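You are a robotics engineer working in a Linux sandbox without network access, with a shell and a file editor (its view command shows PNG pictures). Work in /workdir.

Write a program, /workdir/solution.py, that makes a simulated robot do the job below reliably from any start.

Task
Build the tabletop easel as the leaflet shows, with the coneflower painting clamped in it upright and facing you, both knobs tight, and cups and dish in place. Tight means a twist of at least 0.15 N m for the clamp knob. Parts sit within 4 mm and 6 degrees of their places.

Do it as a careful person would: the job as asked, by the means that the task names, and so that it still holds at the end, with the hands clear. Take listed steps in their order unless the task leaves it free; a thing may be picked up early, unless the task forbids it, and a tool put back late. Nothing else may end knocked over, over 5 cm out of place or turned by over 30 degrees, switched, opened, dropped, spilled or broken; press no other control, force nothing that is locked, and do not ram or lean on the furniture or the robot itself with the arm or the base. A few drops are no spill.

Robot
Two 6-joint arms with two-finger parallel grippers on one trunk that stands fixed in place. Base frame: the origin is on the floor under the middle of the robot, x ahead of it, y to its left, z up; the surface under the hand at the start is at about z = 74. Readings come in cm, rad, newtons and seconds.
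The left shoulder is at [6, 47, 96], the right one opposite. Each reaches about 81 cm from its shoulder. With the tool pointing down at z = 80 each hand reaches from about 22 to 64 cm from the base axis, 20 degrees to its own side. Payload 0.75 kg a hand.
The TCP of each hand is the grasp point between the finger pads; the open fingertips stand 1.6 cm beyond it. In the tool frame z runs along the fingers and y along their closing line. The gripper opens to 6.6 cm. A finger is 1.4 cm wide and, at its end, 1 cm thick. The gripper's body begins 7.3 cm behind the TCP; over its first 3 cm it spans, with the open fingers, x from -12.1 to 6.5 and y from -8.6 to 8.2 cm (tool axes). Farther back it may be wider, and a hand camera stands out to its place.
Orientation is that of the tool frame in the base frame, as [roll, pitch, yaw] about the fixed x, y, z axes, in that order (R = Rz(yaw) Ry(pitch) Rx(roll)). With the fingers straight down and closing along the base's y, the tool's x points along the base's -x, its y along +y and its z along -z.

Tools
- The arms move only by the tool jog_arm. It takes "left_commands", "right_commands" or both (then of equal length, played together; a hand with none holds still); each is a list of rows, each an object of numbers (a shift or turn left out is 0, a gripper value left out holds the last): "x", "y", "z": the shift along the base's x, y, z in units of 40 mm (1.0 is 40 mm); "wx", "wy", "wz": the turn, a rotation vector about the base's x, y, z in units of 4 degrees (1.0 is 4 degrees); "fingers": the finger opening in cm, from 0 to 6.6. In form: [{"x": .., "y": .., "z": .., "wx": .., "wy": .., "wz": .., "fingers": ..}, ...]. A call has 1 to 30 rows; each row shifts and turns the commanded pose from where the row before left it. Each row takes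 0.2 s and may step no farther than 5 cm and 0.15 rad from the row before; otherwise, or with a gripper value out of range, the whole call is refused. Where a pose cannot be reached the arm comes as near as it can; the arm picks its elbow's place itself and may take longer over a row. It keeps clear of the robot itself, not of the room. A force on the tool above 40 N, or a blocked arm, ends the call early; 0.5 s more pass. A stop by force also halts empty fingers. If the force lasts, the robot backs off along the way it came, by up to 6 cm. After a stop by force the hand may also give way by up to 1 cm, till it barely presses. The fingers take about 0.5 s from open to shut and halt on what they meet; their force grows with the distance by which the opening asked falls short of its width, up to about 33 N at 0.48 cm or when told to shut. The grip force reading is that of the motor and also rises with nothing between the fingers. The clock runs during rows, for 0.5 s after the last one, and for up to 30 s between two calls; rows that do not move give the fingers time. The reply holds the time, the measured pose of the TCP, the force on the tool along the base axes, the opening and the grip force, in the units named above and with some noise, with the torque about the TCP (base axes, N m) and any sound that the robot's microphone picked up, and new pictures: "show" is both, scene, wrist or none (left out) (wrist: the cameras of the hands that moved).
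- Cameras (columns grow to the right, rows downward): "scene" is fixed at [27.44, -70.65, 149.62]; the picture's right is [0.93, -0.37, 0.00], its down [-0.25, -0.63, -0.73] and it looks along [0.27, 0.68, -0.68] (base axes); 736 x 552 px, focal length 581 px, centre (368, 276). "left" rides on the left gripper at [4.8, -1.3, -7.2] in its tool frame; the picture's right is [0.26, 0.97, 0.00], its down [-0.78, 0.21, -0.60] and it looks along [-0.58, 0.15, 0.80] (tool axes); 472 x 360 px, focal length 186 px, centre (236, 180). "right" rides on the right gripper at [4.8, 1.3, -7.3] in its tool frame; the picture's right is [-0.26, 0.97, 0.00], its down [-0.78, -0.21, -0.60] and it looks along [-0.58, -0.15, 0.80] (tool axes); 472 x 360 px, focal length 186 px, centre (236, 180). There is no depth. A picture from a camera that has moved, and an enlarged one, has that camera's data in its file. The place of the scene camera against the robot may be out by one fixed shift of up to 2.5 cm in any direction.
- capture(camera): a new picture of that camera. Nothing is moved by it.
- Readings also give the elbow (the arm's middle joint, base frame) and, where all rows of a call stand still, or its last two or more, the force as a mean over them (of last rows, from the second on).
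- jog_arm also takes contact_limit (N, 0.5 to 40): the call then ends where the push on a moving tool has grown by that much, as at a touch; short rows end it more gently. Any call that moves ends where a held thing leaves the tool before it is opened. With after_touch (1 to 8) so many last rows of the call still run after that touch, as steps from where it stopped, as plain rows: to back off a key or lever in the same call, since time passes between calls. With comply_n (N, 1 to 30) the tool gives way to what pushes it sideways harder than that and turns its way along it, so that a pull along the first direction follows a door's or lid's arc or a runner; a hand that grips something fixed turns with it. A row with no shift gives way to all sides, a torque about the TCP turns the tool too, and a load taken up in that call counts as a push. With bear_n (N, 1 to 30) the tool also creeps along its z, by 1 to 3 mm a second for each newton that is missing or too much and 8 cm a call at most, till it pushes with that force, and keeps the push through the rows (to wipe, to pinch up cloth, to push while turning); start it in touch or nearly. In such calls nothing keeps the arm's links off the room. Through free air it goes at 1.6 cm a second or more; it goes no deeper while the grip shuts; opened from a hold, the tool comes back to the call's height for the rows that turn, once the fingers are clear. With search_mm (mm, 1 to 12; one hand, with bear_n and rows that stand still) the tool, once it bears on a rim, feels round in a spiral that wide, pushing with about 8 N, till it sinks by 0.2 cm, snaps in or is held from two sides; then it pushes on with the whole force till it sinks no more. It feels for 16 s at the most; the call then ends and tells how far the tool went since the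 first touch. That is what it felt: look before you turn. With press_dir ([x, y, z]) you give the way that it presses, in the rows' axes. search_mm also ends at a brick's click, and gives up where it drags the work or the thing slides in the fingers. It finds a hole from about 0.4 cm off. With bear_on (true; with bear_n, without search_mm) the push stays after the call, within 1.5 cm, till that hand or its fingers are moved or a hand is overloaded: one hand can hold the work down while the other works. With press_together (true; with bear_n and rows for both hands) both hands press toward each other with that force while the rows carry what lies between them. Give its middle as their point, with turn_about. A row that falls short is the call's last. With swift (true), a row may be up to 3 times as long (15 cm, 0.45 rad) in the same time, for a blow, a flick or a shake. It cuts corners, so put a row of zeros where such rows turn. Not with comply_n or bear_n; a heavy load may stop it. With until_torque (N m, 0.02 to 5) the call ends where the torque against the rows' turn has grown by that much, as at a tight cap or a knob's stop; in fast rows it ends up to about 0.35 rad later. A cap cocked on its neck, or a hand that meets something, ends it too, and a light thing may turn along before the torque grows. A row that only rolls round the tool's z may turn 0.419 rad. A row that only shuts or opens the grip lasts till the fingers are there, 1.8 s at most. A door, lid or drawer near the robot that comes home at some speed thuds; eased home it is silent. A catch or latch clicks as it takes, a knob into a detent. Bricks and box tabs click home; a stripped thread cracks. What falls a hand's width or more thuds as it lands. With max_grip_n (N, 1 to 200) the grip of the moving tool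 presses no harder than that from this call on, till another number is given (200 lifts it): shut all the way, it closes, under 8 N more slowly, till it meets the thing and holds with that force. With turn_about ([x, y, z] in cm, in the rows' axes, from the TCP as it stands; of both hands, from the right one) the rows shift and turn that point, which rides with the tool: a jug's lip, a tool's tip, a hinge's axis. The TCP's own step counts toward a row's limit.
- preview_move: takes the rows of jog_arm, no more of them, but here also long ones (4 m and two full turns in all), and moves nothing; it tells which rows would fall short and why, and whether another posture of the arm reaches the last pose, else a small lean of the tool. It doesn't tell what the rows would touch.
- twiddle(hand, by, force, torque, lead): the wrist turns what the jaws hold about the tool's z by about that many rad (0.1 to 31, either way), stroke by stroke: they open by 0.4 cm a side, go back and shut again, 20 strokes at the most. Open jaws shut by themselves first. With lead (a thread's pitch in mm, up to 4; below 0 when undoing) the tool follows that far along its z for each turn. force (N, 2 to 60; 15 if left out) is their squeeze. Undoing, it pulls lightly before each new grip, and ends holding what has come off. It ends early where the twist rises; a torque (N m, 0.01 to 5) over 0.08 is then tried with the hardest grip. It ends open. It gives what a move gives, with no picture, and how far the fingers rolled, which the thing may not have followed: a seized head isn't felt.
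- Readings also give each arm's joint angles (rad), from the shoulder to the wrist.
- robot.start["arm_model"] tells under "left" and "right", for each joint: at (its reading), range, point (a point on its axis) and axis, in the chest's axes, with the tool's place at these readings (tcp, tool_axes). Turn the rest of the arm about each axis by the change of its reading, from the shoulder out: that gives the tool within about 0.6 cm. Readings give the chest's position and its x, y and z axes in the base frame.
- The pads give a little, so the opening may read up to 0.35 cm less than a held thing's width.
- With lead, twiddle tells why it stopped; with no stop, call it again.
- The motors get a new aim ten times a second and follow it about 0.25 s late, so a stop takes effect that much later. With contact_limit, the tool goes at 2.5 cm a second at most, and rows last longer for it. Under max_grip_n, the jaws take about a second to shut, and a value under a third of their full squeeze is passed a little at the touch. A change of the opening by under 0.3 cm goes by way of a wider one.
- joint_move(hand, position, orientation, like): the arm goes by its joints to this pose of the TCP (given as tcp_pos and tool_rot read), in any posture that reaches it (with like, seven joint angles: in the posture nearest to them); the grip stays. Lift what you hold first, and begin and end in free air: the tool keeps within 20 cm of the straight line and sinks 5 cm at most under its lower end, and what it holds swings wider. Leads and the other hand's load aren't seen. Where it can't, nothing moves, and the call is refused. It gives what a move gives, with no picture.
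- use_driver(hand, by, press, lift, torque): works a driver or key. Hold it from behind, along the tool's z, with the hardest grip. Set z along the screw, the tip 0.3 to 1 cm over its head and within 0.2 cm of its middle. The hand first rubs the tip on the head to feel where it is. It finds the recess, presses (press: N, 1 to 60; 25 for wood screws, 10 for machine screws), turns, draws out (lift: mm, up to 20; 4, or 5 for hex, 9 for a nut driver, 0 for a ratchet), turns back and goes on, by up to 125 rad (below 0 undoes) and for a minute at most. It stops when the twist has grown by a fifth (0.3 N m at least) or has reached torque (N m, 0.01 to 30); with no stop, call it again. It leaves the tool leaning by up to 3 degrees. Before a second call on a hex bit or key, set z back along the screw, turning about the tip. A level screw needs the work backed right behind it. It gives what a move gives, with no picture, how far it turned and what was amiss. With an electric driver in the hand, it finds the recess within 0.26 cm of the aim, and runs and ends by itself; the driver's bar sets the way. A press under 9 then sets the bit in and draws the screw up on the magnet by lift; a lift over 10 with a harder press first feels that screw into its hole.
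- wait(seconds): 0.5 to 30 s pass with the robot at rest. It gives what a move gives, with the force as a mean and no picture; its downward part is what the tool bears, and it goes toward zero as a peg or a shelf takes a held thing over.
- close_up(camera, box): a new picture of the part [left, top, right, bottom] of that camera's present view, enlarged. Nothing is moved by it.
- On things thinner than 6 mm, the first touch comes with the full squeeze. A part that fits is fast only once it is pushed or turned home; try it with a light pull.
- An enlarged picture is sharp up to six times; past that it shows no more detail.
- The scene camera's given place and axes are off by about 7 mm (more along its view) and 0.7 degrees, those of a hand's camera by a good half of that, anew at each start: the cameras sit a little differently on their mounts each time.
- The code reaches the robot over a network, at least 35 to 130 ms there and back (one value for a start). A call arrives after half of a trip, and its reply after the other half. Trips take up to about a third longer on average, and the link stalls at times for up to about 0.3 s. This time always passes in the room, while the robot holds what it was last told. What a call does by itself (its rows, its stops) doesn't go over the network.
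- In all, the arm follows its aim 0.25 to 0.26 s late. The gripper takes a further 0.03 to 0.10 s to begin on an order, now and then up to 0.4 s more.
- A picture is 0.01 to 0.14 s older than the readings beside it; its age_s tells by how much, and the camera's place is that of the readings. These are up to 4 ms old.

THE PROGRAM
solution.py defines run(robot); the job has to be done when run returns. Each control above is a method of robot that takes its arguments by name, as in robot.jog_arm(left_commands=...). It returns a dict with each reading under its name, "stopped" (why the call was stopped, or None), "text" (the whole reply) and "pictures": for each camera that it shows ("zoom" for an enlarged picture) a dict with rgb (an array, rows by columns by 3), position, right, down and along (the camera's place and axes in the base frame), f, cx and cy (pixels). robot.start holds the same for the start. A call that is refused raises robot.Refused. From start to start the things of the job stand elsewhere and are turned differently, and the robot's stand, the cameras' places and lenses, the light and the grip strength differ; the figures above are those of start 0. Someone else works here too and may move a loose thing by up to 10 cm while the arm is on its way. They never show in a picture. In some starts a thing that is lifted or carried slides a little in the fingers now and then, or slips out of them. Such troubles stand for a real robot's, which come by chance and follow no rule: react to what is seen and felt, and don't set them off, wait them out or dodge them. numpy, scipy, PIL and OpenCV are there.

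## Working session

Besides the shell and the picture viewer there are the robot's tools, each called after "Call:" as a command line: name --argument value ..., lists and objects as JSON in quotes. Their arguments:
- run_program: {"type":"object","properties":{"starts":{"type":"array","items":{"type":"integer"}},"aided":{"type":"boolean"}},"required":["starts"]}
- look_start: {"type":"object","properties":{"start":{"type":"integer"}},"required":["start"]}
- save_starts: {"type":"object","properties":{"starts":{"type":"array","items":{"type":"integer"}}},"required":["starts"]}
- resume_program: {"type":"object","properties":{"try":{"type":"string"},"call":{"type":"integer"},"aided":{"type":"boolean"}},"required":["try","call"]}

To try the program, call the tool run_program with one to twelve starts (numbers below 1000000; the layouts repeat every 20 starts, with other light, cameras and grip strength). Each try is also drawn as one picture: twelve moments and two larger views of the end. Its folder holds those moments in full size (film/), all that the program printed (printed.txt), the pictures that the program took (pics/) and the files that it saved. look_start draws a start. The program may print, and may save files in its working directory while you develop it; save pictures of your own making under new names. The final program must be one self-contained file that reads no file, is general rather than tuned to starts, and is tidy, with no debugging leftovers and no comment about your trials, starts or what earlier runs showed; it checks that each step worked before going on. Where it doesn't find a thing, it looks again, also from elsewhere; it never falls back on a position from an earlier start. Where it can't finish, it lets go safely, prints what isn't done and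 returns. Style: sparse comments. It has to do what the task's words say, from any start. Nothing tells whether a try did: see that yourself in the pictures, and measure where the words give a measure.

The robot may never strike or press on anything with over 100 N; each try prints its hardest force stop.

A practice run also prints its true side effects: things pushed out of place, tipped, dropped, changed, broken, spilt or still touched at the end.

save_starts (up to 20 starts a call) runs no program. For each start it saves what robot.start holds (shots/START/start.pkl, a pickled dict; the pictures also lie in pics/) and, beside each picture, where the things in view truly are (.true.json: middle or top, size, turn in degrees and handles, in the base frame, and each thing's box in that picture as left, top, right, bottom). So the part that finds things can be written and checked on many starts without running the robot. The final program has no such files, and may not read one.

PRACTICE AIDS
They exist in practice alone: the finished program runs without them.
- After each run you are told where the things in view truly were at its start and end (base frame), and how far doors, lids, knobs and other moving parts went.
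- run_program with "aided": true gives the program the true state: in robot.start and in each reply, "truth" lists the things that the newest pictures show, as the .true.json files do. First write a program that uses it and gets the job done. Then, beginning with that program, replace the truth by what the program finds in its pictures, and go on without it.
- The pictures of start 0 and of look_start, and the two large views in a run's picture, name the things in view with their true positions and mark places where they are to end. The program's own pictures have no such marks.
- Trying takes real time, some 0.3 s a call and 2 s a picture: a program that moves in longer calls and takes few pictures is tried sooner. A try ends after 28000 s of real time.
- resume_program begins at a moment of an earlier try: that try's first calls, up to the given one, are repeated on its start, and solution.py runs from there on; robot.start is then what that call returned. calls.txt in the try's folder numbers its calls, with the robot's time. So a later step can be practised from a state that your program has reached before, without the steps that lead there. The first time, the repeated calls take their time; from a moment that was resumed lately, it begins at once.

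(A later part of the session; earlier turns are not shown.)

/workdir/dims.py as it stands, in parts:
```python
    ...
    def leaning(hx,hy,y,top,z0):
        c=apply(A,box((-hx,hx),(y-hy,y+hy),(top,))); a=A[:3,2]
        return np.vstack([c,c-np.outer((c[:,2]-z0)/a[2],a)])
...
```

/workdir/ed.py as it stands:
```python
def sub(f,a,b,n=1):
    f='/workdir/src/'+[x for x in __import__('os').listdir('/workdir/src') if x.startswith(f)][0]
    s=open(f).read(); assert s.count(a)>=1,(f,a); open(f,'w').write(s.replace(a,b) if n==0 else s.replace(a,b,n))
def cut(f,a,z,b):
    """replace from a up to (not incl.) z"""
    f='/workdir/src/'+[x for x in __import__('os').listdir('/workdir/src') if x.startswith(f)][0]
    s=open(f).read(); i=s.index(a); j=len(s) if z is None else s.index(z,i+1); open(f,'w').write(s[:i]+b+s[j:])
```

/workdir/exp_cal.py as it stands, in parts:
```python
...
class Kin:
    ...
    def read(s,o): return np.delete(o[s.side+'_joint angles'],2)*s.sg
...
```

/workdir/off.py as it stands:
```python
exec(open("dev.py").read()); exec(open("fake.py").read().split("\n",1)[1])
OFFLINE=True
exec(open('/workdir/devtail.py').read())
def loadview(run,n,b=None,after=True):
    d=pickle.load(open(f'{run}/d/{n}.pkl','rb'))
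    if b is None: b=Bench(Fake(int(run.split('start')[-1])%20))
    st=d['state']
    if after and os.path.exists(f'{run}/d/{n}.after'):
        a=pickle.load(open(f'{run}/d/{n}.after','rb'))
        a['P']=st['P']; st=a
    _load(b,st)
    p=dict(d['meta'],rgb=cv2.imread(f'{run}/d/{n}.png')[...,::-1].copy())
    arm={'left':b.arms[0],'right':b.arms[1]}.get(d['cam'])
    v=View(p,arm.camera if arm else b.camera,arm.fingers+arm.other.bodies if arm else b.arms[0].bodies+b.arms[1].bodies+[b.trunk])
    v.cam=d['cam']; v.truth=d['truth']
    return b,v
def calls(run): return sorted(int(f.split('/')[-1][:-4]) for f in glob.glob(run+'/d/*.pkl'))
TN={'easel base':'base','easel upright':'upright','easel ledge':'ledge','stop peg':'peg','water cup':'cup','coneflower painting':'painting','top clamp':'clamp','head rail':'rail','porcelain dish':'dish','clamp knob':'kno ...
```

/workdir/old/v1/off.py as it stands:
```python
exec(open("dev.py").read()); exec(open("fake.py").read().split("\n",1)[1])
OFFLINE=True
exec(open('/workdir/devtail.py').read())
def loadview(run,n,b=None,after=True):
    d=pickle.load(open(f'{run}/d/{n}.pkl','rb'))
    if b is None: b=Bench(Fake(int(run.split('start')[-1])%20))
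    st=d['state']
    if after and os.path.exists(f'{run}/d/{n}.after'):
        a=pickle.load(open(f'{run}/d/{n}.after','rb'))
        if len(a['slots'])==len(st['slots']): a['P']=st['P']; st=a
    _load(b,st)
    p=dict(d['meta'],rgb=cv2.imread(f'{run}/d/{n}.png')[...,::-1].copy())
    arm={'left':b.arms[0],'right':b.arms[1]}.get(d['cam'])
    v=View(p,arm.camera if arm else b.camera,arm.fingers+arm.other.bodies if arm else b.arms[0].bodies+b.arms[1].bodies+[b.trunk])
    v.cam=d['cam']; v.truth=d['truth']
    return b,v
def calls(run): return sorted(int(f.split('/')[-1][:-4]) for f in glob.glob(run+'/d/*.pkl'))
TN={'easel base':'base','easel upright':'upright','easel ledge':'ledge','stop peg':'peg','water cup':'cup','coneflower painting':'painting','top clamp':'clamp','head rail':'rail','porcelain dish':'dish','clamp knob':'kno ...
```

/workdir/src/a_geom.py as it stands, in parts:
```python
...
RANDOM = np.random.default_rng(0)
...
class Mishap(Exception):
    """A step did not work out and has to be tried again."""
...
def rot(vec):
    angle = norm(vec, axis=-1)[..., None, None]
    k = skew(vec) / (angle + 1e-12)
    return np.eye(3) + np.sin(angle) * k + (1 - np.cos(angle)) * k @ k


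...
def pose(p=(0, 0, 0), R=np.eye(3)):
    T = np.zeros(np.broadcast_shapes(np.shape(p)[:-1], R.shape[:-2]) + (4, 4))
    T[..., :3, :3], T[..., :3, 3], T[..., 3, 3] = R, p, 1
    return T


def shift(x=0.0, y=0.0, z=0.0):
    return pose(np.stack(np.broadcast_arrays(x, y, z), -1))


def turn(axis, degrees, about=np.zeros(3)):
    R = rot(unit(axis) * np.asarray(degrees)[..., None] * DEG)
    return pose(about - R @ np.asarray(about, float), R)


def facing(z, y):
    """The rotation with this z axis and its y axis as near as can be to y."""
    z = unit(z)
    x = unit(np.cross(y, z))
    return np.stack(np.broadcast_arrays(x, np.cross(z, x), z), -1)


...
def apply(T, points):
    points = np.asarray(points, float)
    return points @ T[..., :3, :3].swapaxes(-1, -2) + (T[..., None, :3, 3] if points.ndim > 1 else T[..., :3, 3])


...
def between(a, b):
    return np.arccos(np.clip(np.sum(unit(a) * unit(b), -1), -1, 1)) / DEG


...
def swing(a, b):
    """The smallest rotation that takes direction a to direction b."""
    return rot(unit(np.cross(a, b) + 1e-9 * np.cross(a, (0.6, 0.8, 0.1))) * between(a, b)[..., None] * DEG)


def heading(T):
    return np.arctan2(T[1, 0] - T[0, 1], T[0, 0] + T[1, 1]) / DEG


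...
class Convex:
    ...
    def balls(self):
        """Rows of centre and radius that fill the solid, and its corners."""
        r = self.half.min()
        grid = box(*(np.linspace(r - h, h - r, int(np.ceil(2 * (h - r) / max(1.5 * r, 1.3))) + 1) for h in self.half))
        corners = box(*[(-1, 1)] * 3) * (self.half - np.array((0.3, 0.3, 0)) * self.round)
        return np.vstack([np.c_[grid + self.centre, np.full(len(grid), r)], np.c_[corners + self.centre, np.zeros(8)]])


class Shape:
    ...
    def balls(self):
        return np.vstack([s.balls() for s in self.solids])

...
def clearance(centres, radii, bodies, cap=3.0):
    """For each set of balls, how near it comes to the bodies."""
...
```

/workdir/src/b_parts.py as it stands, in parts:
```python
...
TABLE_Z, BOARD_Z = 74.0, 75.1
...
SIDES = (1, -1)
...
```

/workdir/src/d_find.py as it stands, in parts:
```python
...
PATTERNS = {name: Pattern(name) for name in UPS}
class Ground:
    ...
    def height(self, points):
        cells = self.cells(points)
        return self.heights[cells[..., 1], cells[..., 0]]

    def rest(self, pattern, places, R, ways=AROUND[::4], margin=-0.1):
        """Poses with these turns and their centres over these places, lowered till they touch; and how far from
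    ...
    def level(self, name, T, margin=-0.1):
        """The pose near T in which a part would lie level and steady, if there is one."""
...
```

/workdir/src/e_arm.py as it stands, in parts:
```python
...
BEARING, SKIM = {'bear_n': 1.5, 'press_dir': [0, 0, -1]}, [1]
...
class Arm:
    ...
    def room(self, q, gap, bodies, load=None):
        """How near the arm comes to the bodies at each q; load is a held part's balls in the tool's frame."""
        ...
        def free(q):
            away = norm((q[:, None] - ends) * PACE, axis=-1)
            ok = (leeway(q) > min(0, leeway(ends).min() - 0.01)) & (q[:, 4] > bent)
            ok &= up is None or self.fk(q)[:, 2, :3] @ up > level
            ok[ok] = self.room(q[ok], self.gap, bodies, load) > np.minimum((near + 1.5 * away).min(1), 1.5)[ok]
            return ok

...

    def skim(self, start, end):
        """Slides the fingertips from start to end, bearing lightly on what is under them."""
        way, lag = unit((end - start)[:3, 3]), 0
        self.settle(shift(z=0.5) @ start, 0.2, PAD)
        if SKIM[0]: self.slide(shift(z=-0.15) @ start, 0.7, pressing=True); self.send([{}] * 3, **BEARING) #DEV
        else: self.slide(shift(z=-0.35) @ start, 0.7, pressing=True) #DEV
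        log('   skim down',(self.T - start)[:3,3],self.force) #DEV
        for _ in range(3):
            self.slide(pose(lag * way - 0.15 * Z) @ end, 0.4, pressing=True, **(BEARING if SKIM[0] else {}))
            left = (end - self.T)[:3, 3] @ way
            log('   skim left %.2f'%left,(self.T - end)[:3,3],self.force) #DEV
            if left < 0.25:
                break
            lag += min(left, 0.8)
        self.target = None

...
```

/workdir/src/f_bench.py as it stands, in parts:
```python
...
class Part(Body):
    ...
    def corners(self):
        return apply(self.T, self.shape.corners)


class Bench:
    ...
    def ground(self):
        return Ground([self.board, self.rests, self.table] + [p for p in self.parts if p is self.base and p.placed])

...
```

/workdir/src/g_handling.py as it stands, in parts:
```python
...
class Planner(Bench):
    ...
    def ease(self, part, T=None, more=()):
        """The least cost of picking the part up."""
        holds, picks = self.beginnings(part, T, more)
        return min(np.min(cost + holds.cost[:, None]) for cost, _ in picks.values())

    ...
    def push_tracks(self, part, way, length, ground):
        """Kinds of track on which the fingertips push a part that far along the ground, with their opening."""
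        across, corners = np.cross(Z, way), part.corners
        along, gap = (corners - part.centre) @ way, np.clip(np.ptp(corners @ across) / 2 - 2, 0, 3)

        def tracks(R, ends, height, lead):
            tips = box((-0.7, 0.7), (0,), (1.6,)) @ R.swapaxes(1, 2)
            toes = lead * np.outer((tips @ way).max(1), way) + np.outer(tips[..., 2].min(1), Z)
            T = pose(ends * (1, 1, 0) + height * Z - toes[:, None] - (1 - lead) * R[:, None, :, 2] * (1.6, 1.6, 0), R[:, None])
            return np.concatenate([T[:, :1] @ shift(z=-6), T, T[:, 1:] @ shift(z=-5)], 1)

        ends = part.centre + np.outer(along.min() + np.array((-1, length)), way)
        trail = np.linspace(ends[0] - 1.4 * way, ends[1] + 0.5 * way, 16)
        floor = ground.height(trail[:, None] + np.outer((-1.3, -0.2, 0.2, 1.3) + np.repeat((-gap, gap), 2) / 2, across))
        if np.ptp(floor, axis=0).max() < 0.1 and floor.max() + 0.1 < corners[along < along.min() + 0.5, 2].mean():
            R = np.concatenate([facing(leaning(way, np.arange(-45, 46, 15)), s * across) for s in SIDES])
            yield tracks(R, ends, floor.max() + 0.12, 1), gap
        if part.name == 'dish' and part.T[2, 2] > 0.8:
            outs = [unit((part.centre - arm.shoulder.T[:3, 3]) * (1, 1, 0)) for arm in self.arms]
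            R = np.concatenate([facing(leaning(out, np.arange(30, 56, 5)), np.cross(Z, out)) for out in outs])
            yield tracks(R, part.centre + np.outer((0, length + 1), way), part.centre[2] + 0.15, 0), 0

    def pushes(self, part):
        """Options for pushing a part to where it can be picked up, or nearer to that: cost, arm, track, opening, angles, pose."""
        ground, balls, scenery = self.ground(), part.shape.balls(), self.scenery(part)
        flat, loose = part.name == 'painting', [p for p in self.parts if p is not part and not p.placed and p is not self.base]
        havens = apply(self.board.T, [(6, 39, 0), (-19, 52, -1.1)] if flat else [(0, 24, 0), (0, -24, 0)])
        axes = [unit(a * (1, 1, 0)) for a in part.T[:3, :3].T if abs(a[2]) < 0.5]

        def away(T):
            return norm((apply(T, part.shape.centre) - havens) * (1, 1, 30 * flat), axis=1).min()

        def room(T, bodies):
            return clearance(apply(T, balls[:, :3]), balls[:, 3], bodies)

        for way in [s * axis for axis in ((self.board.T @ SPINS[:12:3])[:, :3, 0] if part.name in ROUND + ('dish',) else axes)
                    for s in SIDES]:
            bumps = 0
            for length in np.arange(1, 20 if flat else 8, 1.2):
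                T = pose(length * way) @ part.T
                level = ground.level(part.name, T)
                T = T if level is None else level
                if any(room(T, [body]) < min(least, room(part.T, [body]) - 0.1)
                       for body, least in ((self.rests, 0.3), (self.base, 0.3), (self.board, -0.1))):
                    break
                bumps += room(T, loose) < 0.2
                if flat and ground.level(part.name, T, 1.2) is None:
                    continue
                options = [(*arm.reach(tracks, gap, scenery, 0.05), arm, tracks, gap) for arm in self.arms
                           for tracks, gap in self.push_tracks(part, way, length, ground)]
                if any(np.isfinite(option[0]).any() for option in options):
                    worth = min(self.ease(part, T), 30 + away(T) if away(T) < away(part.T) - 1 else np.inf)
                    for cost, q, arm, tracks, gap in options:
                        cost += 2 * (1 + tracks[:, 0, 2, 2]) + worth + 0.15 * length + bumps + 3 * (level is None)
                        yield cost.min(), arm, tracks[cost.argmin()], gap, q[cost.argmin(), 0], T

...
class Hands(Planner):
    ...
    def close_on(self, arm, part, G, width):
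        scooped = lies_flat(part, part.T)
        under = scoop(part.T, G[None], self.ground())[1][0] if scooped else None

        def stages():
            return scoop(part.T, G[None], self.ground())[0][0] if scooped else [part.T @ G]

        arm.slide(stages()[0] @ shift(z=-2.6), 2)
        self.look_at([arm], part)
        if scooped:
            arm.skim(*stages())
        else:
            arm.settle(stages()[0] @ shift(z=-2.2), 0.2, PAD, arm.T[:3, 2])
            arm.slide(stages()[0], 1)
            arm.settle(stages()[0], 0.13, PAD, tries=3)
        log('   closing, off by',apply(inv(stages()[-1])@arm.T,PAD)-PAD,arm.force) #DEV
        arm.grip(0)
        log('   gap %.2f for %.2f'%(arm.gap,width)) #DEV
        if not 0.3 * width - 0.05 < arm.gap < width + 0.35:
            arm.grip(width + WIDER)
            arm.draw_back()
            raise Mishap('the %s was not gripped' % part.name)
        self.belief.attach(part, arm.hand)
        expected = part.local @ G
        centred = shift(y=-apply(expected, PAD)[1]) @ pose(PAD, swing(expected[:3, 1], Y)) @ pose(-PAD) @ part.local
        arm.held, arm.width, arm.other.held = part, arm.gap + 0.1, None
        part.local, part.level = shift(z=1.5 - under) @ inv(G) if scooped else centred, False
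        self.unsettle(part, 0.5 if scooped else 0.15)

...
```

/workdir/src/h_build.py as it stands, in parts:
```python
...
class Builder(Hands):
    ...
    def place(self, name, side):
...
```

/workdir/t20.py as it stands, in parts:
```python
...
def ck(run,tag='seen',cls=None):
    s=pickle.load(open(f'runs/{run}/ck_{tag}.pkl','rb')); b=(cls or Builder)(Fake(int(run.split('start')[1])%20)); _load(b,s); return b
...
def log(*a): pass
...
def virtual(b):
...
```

```bash
cd /workdir && ls -la --time-style=full-iso . src old | cut -c24-120; wc -l src/*.py; for r in runs/*; do echo -n "$(basename $r):$(ls $r | wc -l)/$(ls $r/d 2>/dev/null | wc -l) "; done; echo; ls /tmp /tmp/bash_jobs* | head -20
```

```text
nt   4096 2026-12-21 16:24:58.912699798 +0000 .
t    4096 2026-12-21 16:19:03.443650433 +0000 ..
nt   5243 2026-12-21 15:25:02.335844411 +0000 NOTES.md
nt   4096 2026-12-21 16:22:03.616693757 +0000 __pycache__
nt    385 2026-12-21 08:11:47.461365841 +0000 build.sh
nt 621157 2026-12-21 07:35:49.627844411 +0000 cal.pkl
nt    783 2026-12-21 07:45:46.908378048 +0000 dev.py
nt   5836 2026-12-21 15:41:50.313693555 +0000 devtail.py
nt   6379 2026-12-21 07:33:06.015844411 +0000 dims.py
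nt    505 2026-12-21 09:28:19.107844411 +0000 ed.py
nt    106 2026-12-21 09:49:02.771844411 +0000 exp1.py
nt   1282 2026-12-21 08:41:40.915844411 +0000 exp2.py
nt    120 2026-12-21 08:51:01.571844411 +0000 exp3.py
nt    203 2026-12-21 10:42:49.263844411 +0000 exp4.py
nt   2006 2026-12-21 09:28:19.163844411 +0000 exp5.py
nt   1482 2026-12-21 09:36:25.847844411 +0000 exp6.py
nt   4713 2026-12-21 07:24:13.499844411 +0000 exp_cal.py
nt    117 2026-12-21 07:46:36.643844411 +0000 fake.py
nt    274 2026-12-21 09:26:49.451844411 +0000 lg.sh
nt    719 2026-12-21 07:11:49.344765398 +0000 mont.py
nt   1124 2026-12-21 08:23:12.371206393 +0000 off.py
nt   4096 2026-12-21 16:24:45.188699325 +0000 old
nt   4096 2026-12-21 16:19:03.452687547 +0000 pics
nt   4096 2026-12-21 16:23:16.844696280 +0000 runs
nt   4096 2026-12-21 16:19:21.400688166 +0000 shots
nt    542 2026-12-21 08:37:53.727844411 +0000 show.py
nt 132732 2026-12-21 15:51:36.791844411 +0000 solution.py
nt   4096 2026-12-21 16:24:55.732699688 +0000 src
nt   4096 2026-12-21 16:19:03.443650433 +0000 start0
nt   3727 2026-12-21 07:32:03.059844411 +0000 t1.py
nt   1822 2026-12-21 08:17:40.086859879 +0000 t10.py
nt   2213 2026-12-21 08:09:46.259844411 +0000 t11.py
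nt    785 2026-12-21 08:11:10.983844411 +0000 t12.py
nt   1378 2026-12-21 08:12:55.612751005 +0000 t13.py
nt   1999 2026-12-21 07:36:05.343790953 +0000 t2.py
nt   1824 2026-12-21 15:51:37.015844411 +0000 t20.py
nt    528 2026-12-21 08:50:06.023844411 +0000 t21.py
nt    908 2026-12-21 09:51:39.191844411 +0000 t22.py
nt    962 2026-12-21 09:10:16.947844411 +0000 t23.py
nt    764 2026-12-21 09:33:20.816338381 +0000 t24.py
nt    621 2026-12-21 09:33:20.819321375 +0000 t25.py
nt    241 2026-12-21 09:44:13.719844411 +0000 t26.py
nt   1704 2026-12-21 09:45:36.318415669 +0000 t27.py
nt   1570 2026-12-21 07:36:23.039844411 +0000 t3.py
nt   1527 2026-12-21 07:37:44.705475105 +0000 t4.py
nt   1487 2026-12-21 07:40:27.431844411 +0000 t5.py
nt    835 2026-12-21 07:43:45.167844411 +0000 t6.py
nt   1666 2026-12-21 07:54:15.415844411 +0000 t7.py
nt    996 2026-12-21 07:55:25.539844411 +0000 t8.py
nt    788 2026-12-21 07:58:58.319844411 +0000 t9.py
nt   4096 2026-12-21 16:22:02.020693702 +0000 v



nt 4096 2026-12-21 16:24:45.188699325 +0000 .
nt 4096 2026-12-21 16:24:58.912699798 +0000 ..
nt 7313 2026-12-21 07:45:46.853816769 +0000 a_geom.py
nt 3646 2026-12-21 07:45:46.853867205 +0000 b_parts.py
nt 9431 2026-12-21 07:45:46.853893255 +0000 c_vision.py
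nt 4096 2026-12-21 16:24:58.908699798 +0000 src_ctx5
nt 4096 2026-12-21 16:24:58.912699798 +0000 src_ctx6
nt 4096 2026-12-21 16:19:53.316689266 +0000 v1



nt  4096 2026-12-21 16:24:55.732699688 +0000 .
nt  4096 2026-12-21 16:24:58.912699798 +0000 ..
nt 13539 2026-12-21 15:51:36.772538765 +0000 a_geom.py
nt  5653 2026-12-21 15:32:37.992698835 +0000 b_parts.py
nt 12233 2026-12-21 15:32:25.433979842 +0000 c_vision.py
nt 11499 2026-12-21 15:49:31.517156021 +0000 d_find.py
nt 17538 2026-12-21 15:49:31.527281982 +0000 e_arm.py
nt 13955 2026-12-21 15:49:31.518432829 +0000 f_bench.py
nt 38345 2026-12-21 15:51:36.762742350 +0000 g_handling.py
nt 22832 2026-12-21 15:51:36.771962828 +0000 h_build.py
   352 src/a_geom.py
    95 src/b_parts.py
   223 src/c_vision.py
   182 src/d_find.py
   334 src/e_arm.py
   266 src/f_bench.py
   700 src/g_handling.py
   448 src/h_build.py
  2600 total
001_start0:5/0 003_start17:4/0 004_start0:5/0 005_start0:5/0 005_start1:5/0 005_start13:5/0 005_start18:5/0 006_start1:4/0 006_start14:4/0 006_start17:4/0 007_start0:7/57 007_start10:7/57 008_start0:5/0 009_start0:5/0 010_start0:6/0 011_start0:7/51 011_start1:7/51 011_start10:7/51 011_start13:7/51 011_start14:7/51 011_start17:7/51 011_start8:7/51 012_start0:7/54 012_start11:7/57 012_start13:7/57 012_start16:7/57 012_start18:7/54 012_start2:7/60 012_start3:7/51 013_start3:8/36 014_start3:6/20 015_start3:12/234 016_start3:6/12 017_start3:7/33 018_start15:17/426 018_start16:19/525 018_start2:9/171 018_start3:12/258 018_start5:11/183 019_start12:7/101 019_start6:7/129 020_start16:6/12 021_start16:6/57 022_start10:9/222 022_start14:10/408 022_start16:16/921 022_start2:14/744 022_start3:14/765 023_start1:1/0 023_start11:1/0 023_start14:1/0 023_start16:1/0 023_start19:1/0 023_start3:1/0 023_start5:1/0 
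/tmp:
a.txt
b.txt
bash_jobs.1000
bash_tool_f2ae922f-e26b-4c41-9004-2a1b59ee2ddf
keep.py

/tmp/bash_jobs.1000:
b3ad40ecb23d
```

```bash
cd /workdir && for r in runs/007_* runs/01[2-9]_* runs/02[01]_* runs/022_start{2,3,10}; do rm -rf $r/d; done; rm -rf runs/023_* old/src_ctx5 old/src_ctx6; du -sh . ; find . -type f | wc -l
cat > lg2.sh <<'EOF'
#!/bin/bash
# lg2.sh RUNDIR from to [pattern]: condensed log between call numbers
awk -v a=${2:-0} -v b=${3:-99999} '$1+0>=a && $1+0<=b' /workdir/runs/$1/log.txt | grep -v '|   fit .*[0-9] *[0-9.]*s$\|CHECKPOINT\||     [a-z]* [0-9]\|^  \|^Trace\|^$\|^During' | grep "${4:-.}" | sed 's/  */ /g; s/np.float64//g' | cut -c1-${W:-140}
EOF
chmod +x lg2.sh
cat > t21.py <<'EOF'
from ed import *
sub('g','''        havens = apply(self.board.T, [(6, 39, 0), (-19, 52, -1.1)] if flat else [(0, 24, 0), (0, -24, 0)])
''','''        havens = [(7, 40, 0) if part.corners[:, 2].max() > BOARD_Z else (-19, 52, 0)] if flat else [(0, 24, 0), (0, -24, 0)]
''')
sub('g','''norm((apply(T, part.shape.centre) - havens) * (1, 1, 30 * flat), axis=1).min()''','''norm((apply(T, part.shape.centre) - apply(self.board.T, havens))[:, :2], axis=1).min()''')
sub('g','''                if flat and ground.level(part.name, T, 1.2) is None:
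                    continue
''','''                nearer = 30 + away(T) if away(T) < away(part.T) - 0.5 else np.inf
                steady = not flat or ground.level(part.name, T, 1.2) is not None
''')
sub('g','''                           for tracks, gap in self.push_tracks(part, way, length, ground)]''','''                           for tracks, gap in self.push_tracks(part, way, length, ground) if steady or nearer < np.inf]''')
sub('g','''min(self.ease(part, T), 30 + away(T) if away(T) < away(part.T) - 1 else np.inf)''','''min(self.ease(part, T), nearer) if steady else nearer''')
sub('g','''+ bumps + 3 * (level is None)''','''+ bumps + 3 * (level is None and not flat)''')
sub('g','''(2 * (1 + tracks''','''(2 * (1 + tracks''') if 0 else 0
sub('g','''worth + 0.15 * length''','''worth + 0.08 * length''')
sub('g','''        if scooped:
            arm.skim(*stages())
''','''        if scooped:
            arm.skim(*stages(), bearing=under < 1.3)
''')
sub('e','def skim(self, start, end):','def skim(self, start, end, bearing=True):')
sub('e','''        if SKIM[0]: self.slide''','''        SK = SKIM[0] and bearing #DEV
        if SK: self.slide''')
sub('e','BEARING if SKIM[0] else','BEARING if SK else')
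EOF
python t21.py; cat > t21.py <<'EOF'
# random painting poses -> virtual push planning
exec(open("t20.py").read().split("if __name__")[0])
def drop(b,xy,yaw):
    g=b.ground(); pat=PATTERNS['painting']; c=apply(b.board.T,(*xy,0)); R0=turn(Z,yaw)[:3,:3]@swing(-X,Z); best=np.zeros(3)
    for s in (.1,.05,.02,.008,.003):
        t=best+RANDOM.normal(size=(150,3))*(s,s,0); t[0]=best
        T,w=g.rest(pat,np.tile(c,(150,1)),rot(t)@R0); i=np.argmin(apply(T,pat.shape.centre)[:,2]); best=t[i]
    return T[i]
def trial(b,p,T):
    p.local=T; pl=b.place('painting',0); t=time.time(); b.arms[0].held=b.arms[1].held=None; p.parent=None
    def shove(p):
        o=min(b.pushes(p),key=first,default=[np.inf])
        if o[0]==np.inf: raise Mishap('no push')
        print('[%.0f %s]'%(o[0],(o[-1]-p.T)[:2,3].round(0)),end=''); p.local=o[-1]
    b.shove=shove
    print((apply(inv(b.board.T),p.centre)).round(1),'tilt %.0f'%between(p.T[:3,0],-Z),end=' ')
    try: b.free(p); print('ease %.1f'%b.ease(p),end=' ')
    except Mishap as e: print('FAIL',e,end=' ')
    print('%.0fs'%(time.time()-t),flush=True)
b=ck('022_start14'); virtual(b); p=b.kit[3]
for q in b.kit:
    if q is not p and q is not b.base: q.found=False
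print(heading(p.T@turn(Y,-90)),heading(p.T@turn(Y,90)),p.T)
if sys.argv[1]=='known':
    for s,(bx,by),c,yaw in ((1,(49.8,-5.7),(10.9,29.1),-163),(8,(47,.3),(2.4,43.9),72),(14,(47,.3),(5.1,43.1),95),(17,(45,4.3),(-.7,42.8),-41),(18,(47,8.7),(4.7,45.9),-97),(19,(47,8.7),(2.3,46.8),3)):
        b.board.local=shift(bx,by,BOARD_Z); b.base.local=b.board.T@shift(-5.65,0,0); print(s,end=' '); trial(b,p,drop(b,c,yaw+float(sys.argv[2])))
EOF
timeout 550 python t21.py known 0
```

```text
676M	.
2303
-175.11241014073593 -3.9485798899554365 [[ 0.    0.09 -1.   57.62]
 [-0.12 -0.99 -0.08 43.94]
 [-0.99  0.12  0.01 75.14]
 [ 0.    0.    0.    1.  ]]
1 [10.9 29.1  0.2] tilt 0 [8 [-2.  8.]]ease 4.9 4s
8 [ 2.4 43.9 -0. ] tilt 7 [35 [ 3. -1.]][6 [-1. -2.]]ease 4.7 1s
14 [ 5.1 43.1  0.3] tilt 9 ease 4.4 0s
17 [-0.7 42.8  0.6] tilt 9 ease 3.1 0s
18 [ 4.7 45.9 -0.2] tilt 7 [37 [-0. -1.]]FAIL no push 1s
19 [ 2.3 46.8 -0.2] tilt 5 [39 [3. 0.]][38 [ 0. -1.]][37 [ 0. -1.]]FAIL no push 2s
```

```bash
cd /workdir && timeout 550 python t21.py known 90
```

```text
-175.11241014073593 -3.9485798899554365 [[ 0.    0.09 -1.   57.62]
 [-0.12 -0.99 -0.08 43.94]
 [-0.99  0.12  0.01 75.14]
 [ 0.    0.    0.    1.  ]]
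1 [10.9 29.1  0.6] tilt 3 [7 [4. 1.]]ease 5.4 3s
8 [ 2.4 43.9  0. ] tilt 6 [37 [ 1. -0.]][36 [ 1. -0.]]FAIL no push 1s
14 [ 5.1 43.1  0.1] tilt 7 [7 [ 0. -3.]]ease 4.8 1s
17 [-0.7 42.8  0.1] tilt 6 [38 [ 2. -1.]]ease 4.8 1s
18 [ 4.7 45.9 -0.1] tilt 5 [37 [-0. -1.]][36 [-0. -1.]][7 [-1. -5.]]ease 5.0 2s
19 [ 2.3 46.8 -0.3] tilt 6 [39 [3. 0.]][38 [ 0. -1.]]FAIL no push 1s
```

```bash
cd /workdir && cat > t22.py <<'EOF'
from ed import *
cut('g','''            bumps = 0
''','''                bumps += room''','''            bumps, T = 0, part.T
            for length in np.arange(1.2, 20 if flat else 8, 1.2):
                moved = pose(1.2 * way) @ T
                (T,), _ = ground.rest(PATTERNS[part.name], apply(moved, part.shape.centre)[None], moved[None, :3, :3])
                if (T - moved)[2, 3] > 0.45 or any(room(T, [body]) < min(0.3, room(part.T, [body]) - 0.1)
                                                   for body in (self.rests, self.base)):
                    break
                level = ground.level(part.name, T)
                T = T if level is None else level
''')
EOF
python t22.py; timeout 550 python t21.py known 90
```

```text
-175.11241014073593 -3.9485798899554365 [[ 0.    0.09 -1.   57.62]
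 [-0.12 -0.99 -0.08 43.94]
 [-0.99  0.12  0.01 75.14]
 [ 0.    0.    0.    1.  ]]
1 [10.9 29.1  0.6] tilt 3 [8 [-3. 10.]]ease 4.6 3s
8 [ 2.4 43.9  0. ] tilt 6 [37 [ 1. -0.]]FAIL no push 1s
14 [ 5.1 43.1  0.1] tilt 7 [7 [ 0. -4.]]ease 4.8 1s
17 [-0.7 42.8  0.1] tilt 6 [39 [ 1. -1.]]ease 4.8 1s
18 [ 4.7 45.9 -0.1] tilt 5 [7 [-1. -7.]]ease 4.9 1s
19 [ 2.3 46.8 -0.3] tilt 6 [38 [ 0. -2.]]FAIL no push 1s
```

```bash
cd /workdir && cat >> t21.py <<'EOF'
def sketch(b,p,k):
    im=np.full((400,500,3),255,np.uint8); W=inv(b.board.T)
    f=lambda P:(np.c_[(62-apply(W,P)[:,1]),(20-apply(W,P)[:,0])]*10).astype(np.int32)
    for body,col in ((b.board,(150,200,230)),(b.rests,(40,90,140))):
        for s in body.shape.solids: cv2.fillConvexPoly(im,cv2.convexHull(f(apply(body.T,s.corners))),col)
    cv2.polylines(im,[cv2.convexHull(f(p.corners))],True,(0,0,255),1); cv2.putText(im,str(k),(5,20),0,.7,(0,0,0)); return im
if sys.argv[1]=='draw':
    ims=[]
    for s,(bx,by),c,yaw in ((8,(47,.3),(2.4,43.9),72),(17,(45,4.3),(-.7,42.8),-41),(19,(47,8.7),(2.3,46.8),3)):
        b.board.local=shift(bx,by,BOARD_Z); p.local=drop(b,c,yaw+90); ims.append(sketch(b,p,s))
        print(s,[(round(o[0]),(o[-1]-p.T)[:2,3].round(0).tolist()) for o in b.pushes(p) if o[0]<99])
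    cv2.imwrite('v/a.png',np.hstack(ims))
EOF
python t21.py draw 90 | tail -n 3
```

```text
8 [(37, [1.0, -0.0])]
17 [(39, [1.0, -1.0])]
19 [(39, [1.0, 0.0]), (39, [2.0, 0.0]), (39, [4.0, 0.0]), (39, [5.0, 0.0]), (39, [6.0, 0.0]), (40, [7.0, 0.0]), (39, [0.0, -1.0]), (38, [0.0, -2.0])]
```

View /workdir/v/a.png

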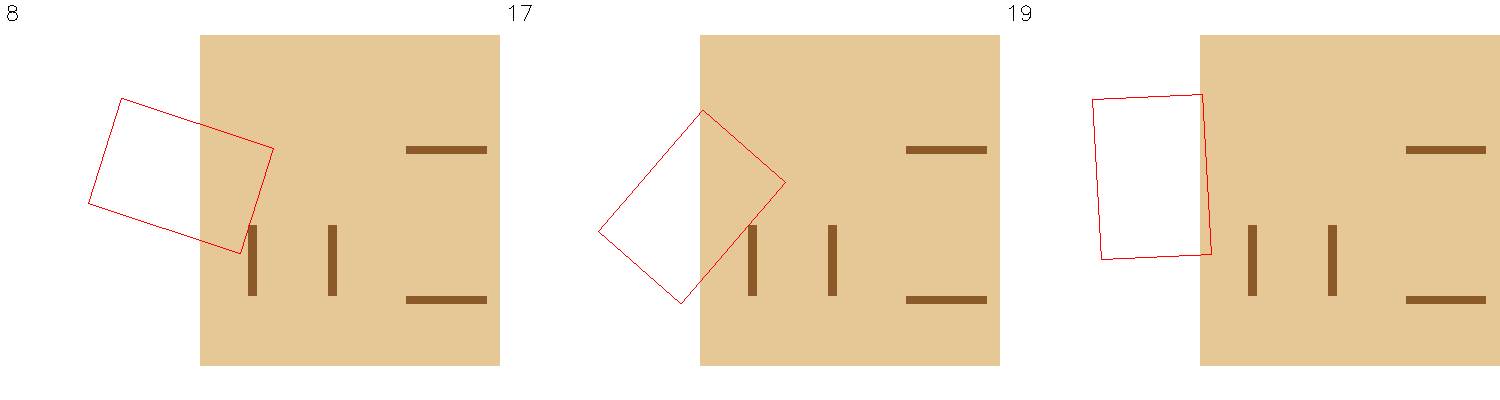

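```bash
cd /workdir && cat > t22.py <<'EOF'
from ed import *
sub('g','''        along, gap = (corners - part.centre) @ way, np.clip(np.ptp(corners @ across) / 2 - 2, 0, 3)
''','''        along, widest = (corners - part.centre) @ way, np.clip(np.ptp(corners @ across) / 2 - 2, 0, 5)
''')
cut('g','''        floor = ground.height(trail''','''        if part.name == 'dish' and part.T[2, 2]''','''        for gap in widest * np.array((0.6, 1, 0.3, 0)):
            floor = ground.height(trail[:, None] + np.outer((-1.3, -0.2, 0.2, 1.3) + np.repeat((-gap, gap), 2) / 2, across))
            if np.ptp(floor, axis=0).max() < 0.1 and floor.max() + 0.1 < corners[along < along.min() + 0.5, 2].mean():
                R = np.concatenate([facing(leaning(way, np.arange(-45, 46, 15)), s * across) for s in SIDES])
                yield tracks(R, ends, floor.max() + 0.12, 1), gap
                break
''')
EOF
python t22.py; cat >> t21.py <<'EOF'
if sys.argv[1]=='random':
    rg=np.random.default_rng(int(sys.argv[2])); n=0; balls=p.shape.balls()
    while n<int(sys.argv[3]):
        b.board.local=shift(rg.uniform(44,51),rg.uniform(-8,9),BOARD_Z); b.base.local=b.board.T@shift(-5.65,0,0)
        c=(rg.uniform(-8,13),rg.uniform(26,49)); yaw=rg.uniform(-180,180); T=drop(b,c,yaw)
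        if clearance(apply(T,balls[:,:3]),balls[:,3],[b.rests])<0.1: continue
        n+=1; print('%.0f %.0f yaw %.0f'%(*b.board.T[:2,3],yaw),end=' '); trial(b,p,T)
EOF
timeout 250 python t21.py known 90 | tail -n 6 & timeout 400 python t21.py random 1 24 | tail -n +5; wait
```

```text
1 [10.9 29.1  0.6] tilt 3 [8 [-3. 10.]]ease 4.6 3s
8 [ 2.4 43.9  0. ] tilt 6 [34 [ 5. -1.]][7 [-1. -3.]]ease 5.0 2s
14 [ 5.1 43.1  0.1] tilt 7 [7 [ 0. -4.]]ease 4.8 1s
17 [-0.7 42.8  0.1] tilt 6 [39 [ 1. -1.]]ease 4.8 1s
18 [ 4.7 45.9 -0.1] tilt 5 [7 [-1. -7.]]ease 4.9 1s
19 [ 2.3 46.8 -0.3] tilt 6 [38 [ 0. -2.]][37 [4. 0.]][7 [ 0. -5.]]ease 4.6 2s
48 8 yaw -68 [-5.  47.8 -0.3] tilt 5 [44 [7. 3.]][51 [-3.  7.]][36 [-17.  -7.]][33 [-1.  2.]]FAIL no push 11s
49 -3 yaw 166 [ 2.2 48.6 -0.3] tilt 4 [39 [ 6. -1.]][7 [-2. -8.]]ease 5.0 3s
48 -6 yaw 41 [ 5.1 43.9  0. ] tilt 6 [7 [ 3. -4.]]ease 4.9 1s
48 1 yaw 115 [ 7.8 29.4  0.2] tilt 0 [8 [8. 4.]]ease 5.9 1s
49 5 yaw -111 [-4.  44.5 -0.1] tilt 6 [35 [ 9. -3.]]ease 4.8 1s
45 7 yaw -10 [10.1 46.2 -0.1] tilt 5 [7 [-1. -7.]]ease 5.0 1s
46 -8 yaw 121 [ 5.6 42.6  0.1] tilt 7 [6 [ 1. -2.]]ease 4.5 1s
46 -4 yaw 167 [ 5.4 44.5 -0. ] tilt 6 [7 [-1. -5.]]ease 4.9 1s
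45 0 yaw 32 [10.8 35.7  0.2] tilt 0 ease 5.0 0s
44 3 yaw 139 [11.3 45.  -0.1] tilt 5 [7 [-4. -5.]]ease 4.6 1s
49 -4 yaw 119 [ 8.1 30.9  0.2] tilt 0 [38 [-2.  3.]][7 [5. 3.]]ease 5.0 2s
49 -1 yaw 112 [10.2 40.5  0.2] tilt 0 ease 4.6 0s
46 1 yaw -92 [-3.9 48.9 -0.9] tilt 0 [36 [-14.   1.]]FAIL no push 3s
46 -7 yaw 71 [-2.6 43.6  0. ] tilt 7 [35 [ 7. -2.]]ease 4.6 1s
48 6 yaw -19 [ 7.3 34.4  0.2] tilt 0 [7 [0. 1.]]ease 5.2 2s
46 2 yaw 105 [12.4 43.8 -0. ] tilt 7 [6 [ 1. -4.]]ease 4.6 1s
49 2 yaw 0 [11.3 41.9  0.2] tilt 0 ease 5.4 0s
49 -3 yaw -126 [ 8.1 38.1  0.2] tilt 0 ease 5.0 0s
51 -1 yaw -135 [-1.8 45.5 -0.1] tilt 5 [7 [ 5. -5.]]ease 4.9 1s
47 9 yaw 8 [ 5.1 42.   0.2] tilt 0 ease 6.3 0s
46 -1 yaw 176 [11.8 30.6  0.2] tilt 0 [7 [0. 6.]]ease 5.0 1s
49 -2 yaw -43 [ 5.5 34.8  0.2] tilt 0 [7 [2. 3.]]ease 4.8 2s
48 -8 yaw -77 [ 2.4 48.3 -0.3] tilt 6 ease 5.4 0s
49 -0 yaw -174 [-3.6 46.8 -0.2] tilt 5 [41 [8. 1.]][7 [ 1. -7.]]ease 5.0 2s
```

```bash
cd /workdir && ls && free -m && nproc && wc src/*.py && mkdir -p bak && cp -r src bak/src_$(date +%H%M) && ls bak && cat build.sh
```

```text
__pycache__
build.sh
cal.pkl
dev.py
devtail.py
dims.py
ed.py
exp1.py
exp2.py
exp3.py
exp4.py
exp5.py
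exp6.py
exp_cal.py
fake.py
lg.sh
lg2.sh
mont.py
off.py
old
pics
runs
shots
show.py
solution.py
src
start0
t1.py
t10.py
t11.py
t12.py
t13.py
t2.py
t20.py
t21.py
t22.py
t23.py
t24.py
t25.py
t26.py
t27.py
t3.py
t4.py
t5.py
t6.py
t7.py
t8.py
t9.py
v
               total        used        free      shared  buff/cache   available
Mem:            3987         341        3440          13         432        3645
Swap:              0           0           0
2
   352   1732  13539 src/a_geom.py
    95    778   5653 src/b_parts.py
   223   1600  12233 src/c_vision.py
   182   1386  11499 src/d_find.py
   335   2214  17580 src/e_arm.py
   266   1561  13955 src/f_bench.py
   703   4678  38711 src/g_handling.py
   448   2389  22832 src/h_build.py
  2604  16338 136002 total
src_1629
#!/bin/bash
# build.sh            -> final solution ; build.sh main.py [extra line] -> dev build
cd /workdir
if [ -z "$1" ]; then cat src/[a-x]_*.py | grep -v "#DEV" > solution.py; else
{ echo 'import os as _o; _o.environ["OMP_NUM_THREADS"]=_o.environ["OPENBLAS_NUM_THREADS"]="1"'; cat src/[a-x]_*.py devtail.py; echo "$2"; cat $1; } > solution.py; fi
python -m py_compile solution.py
```

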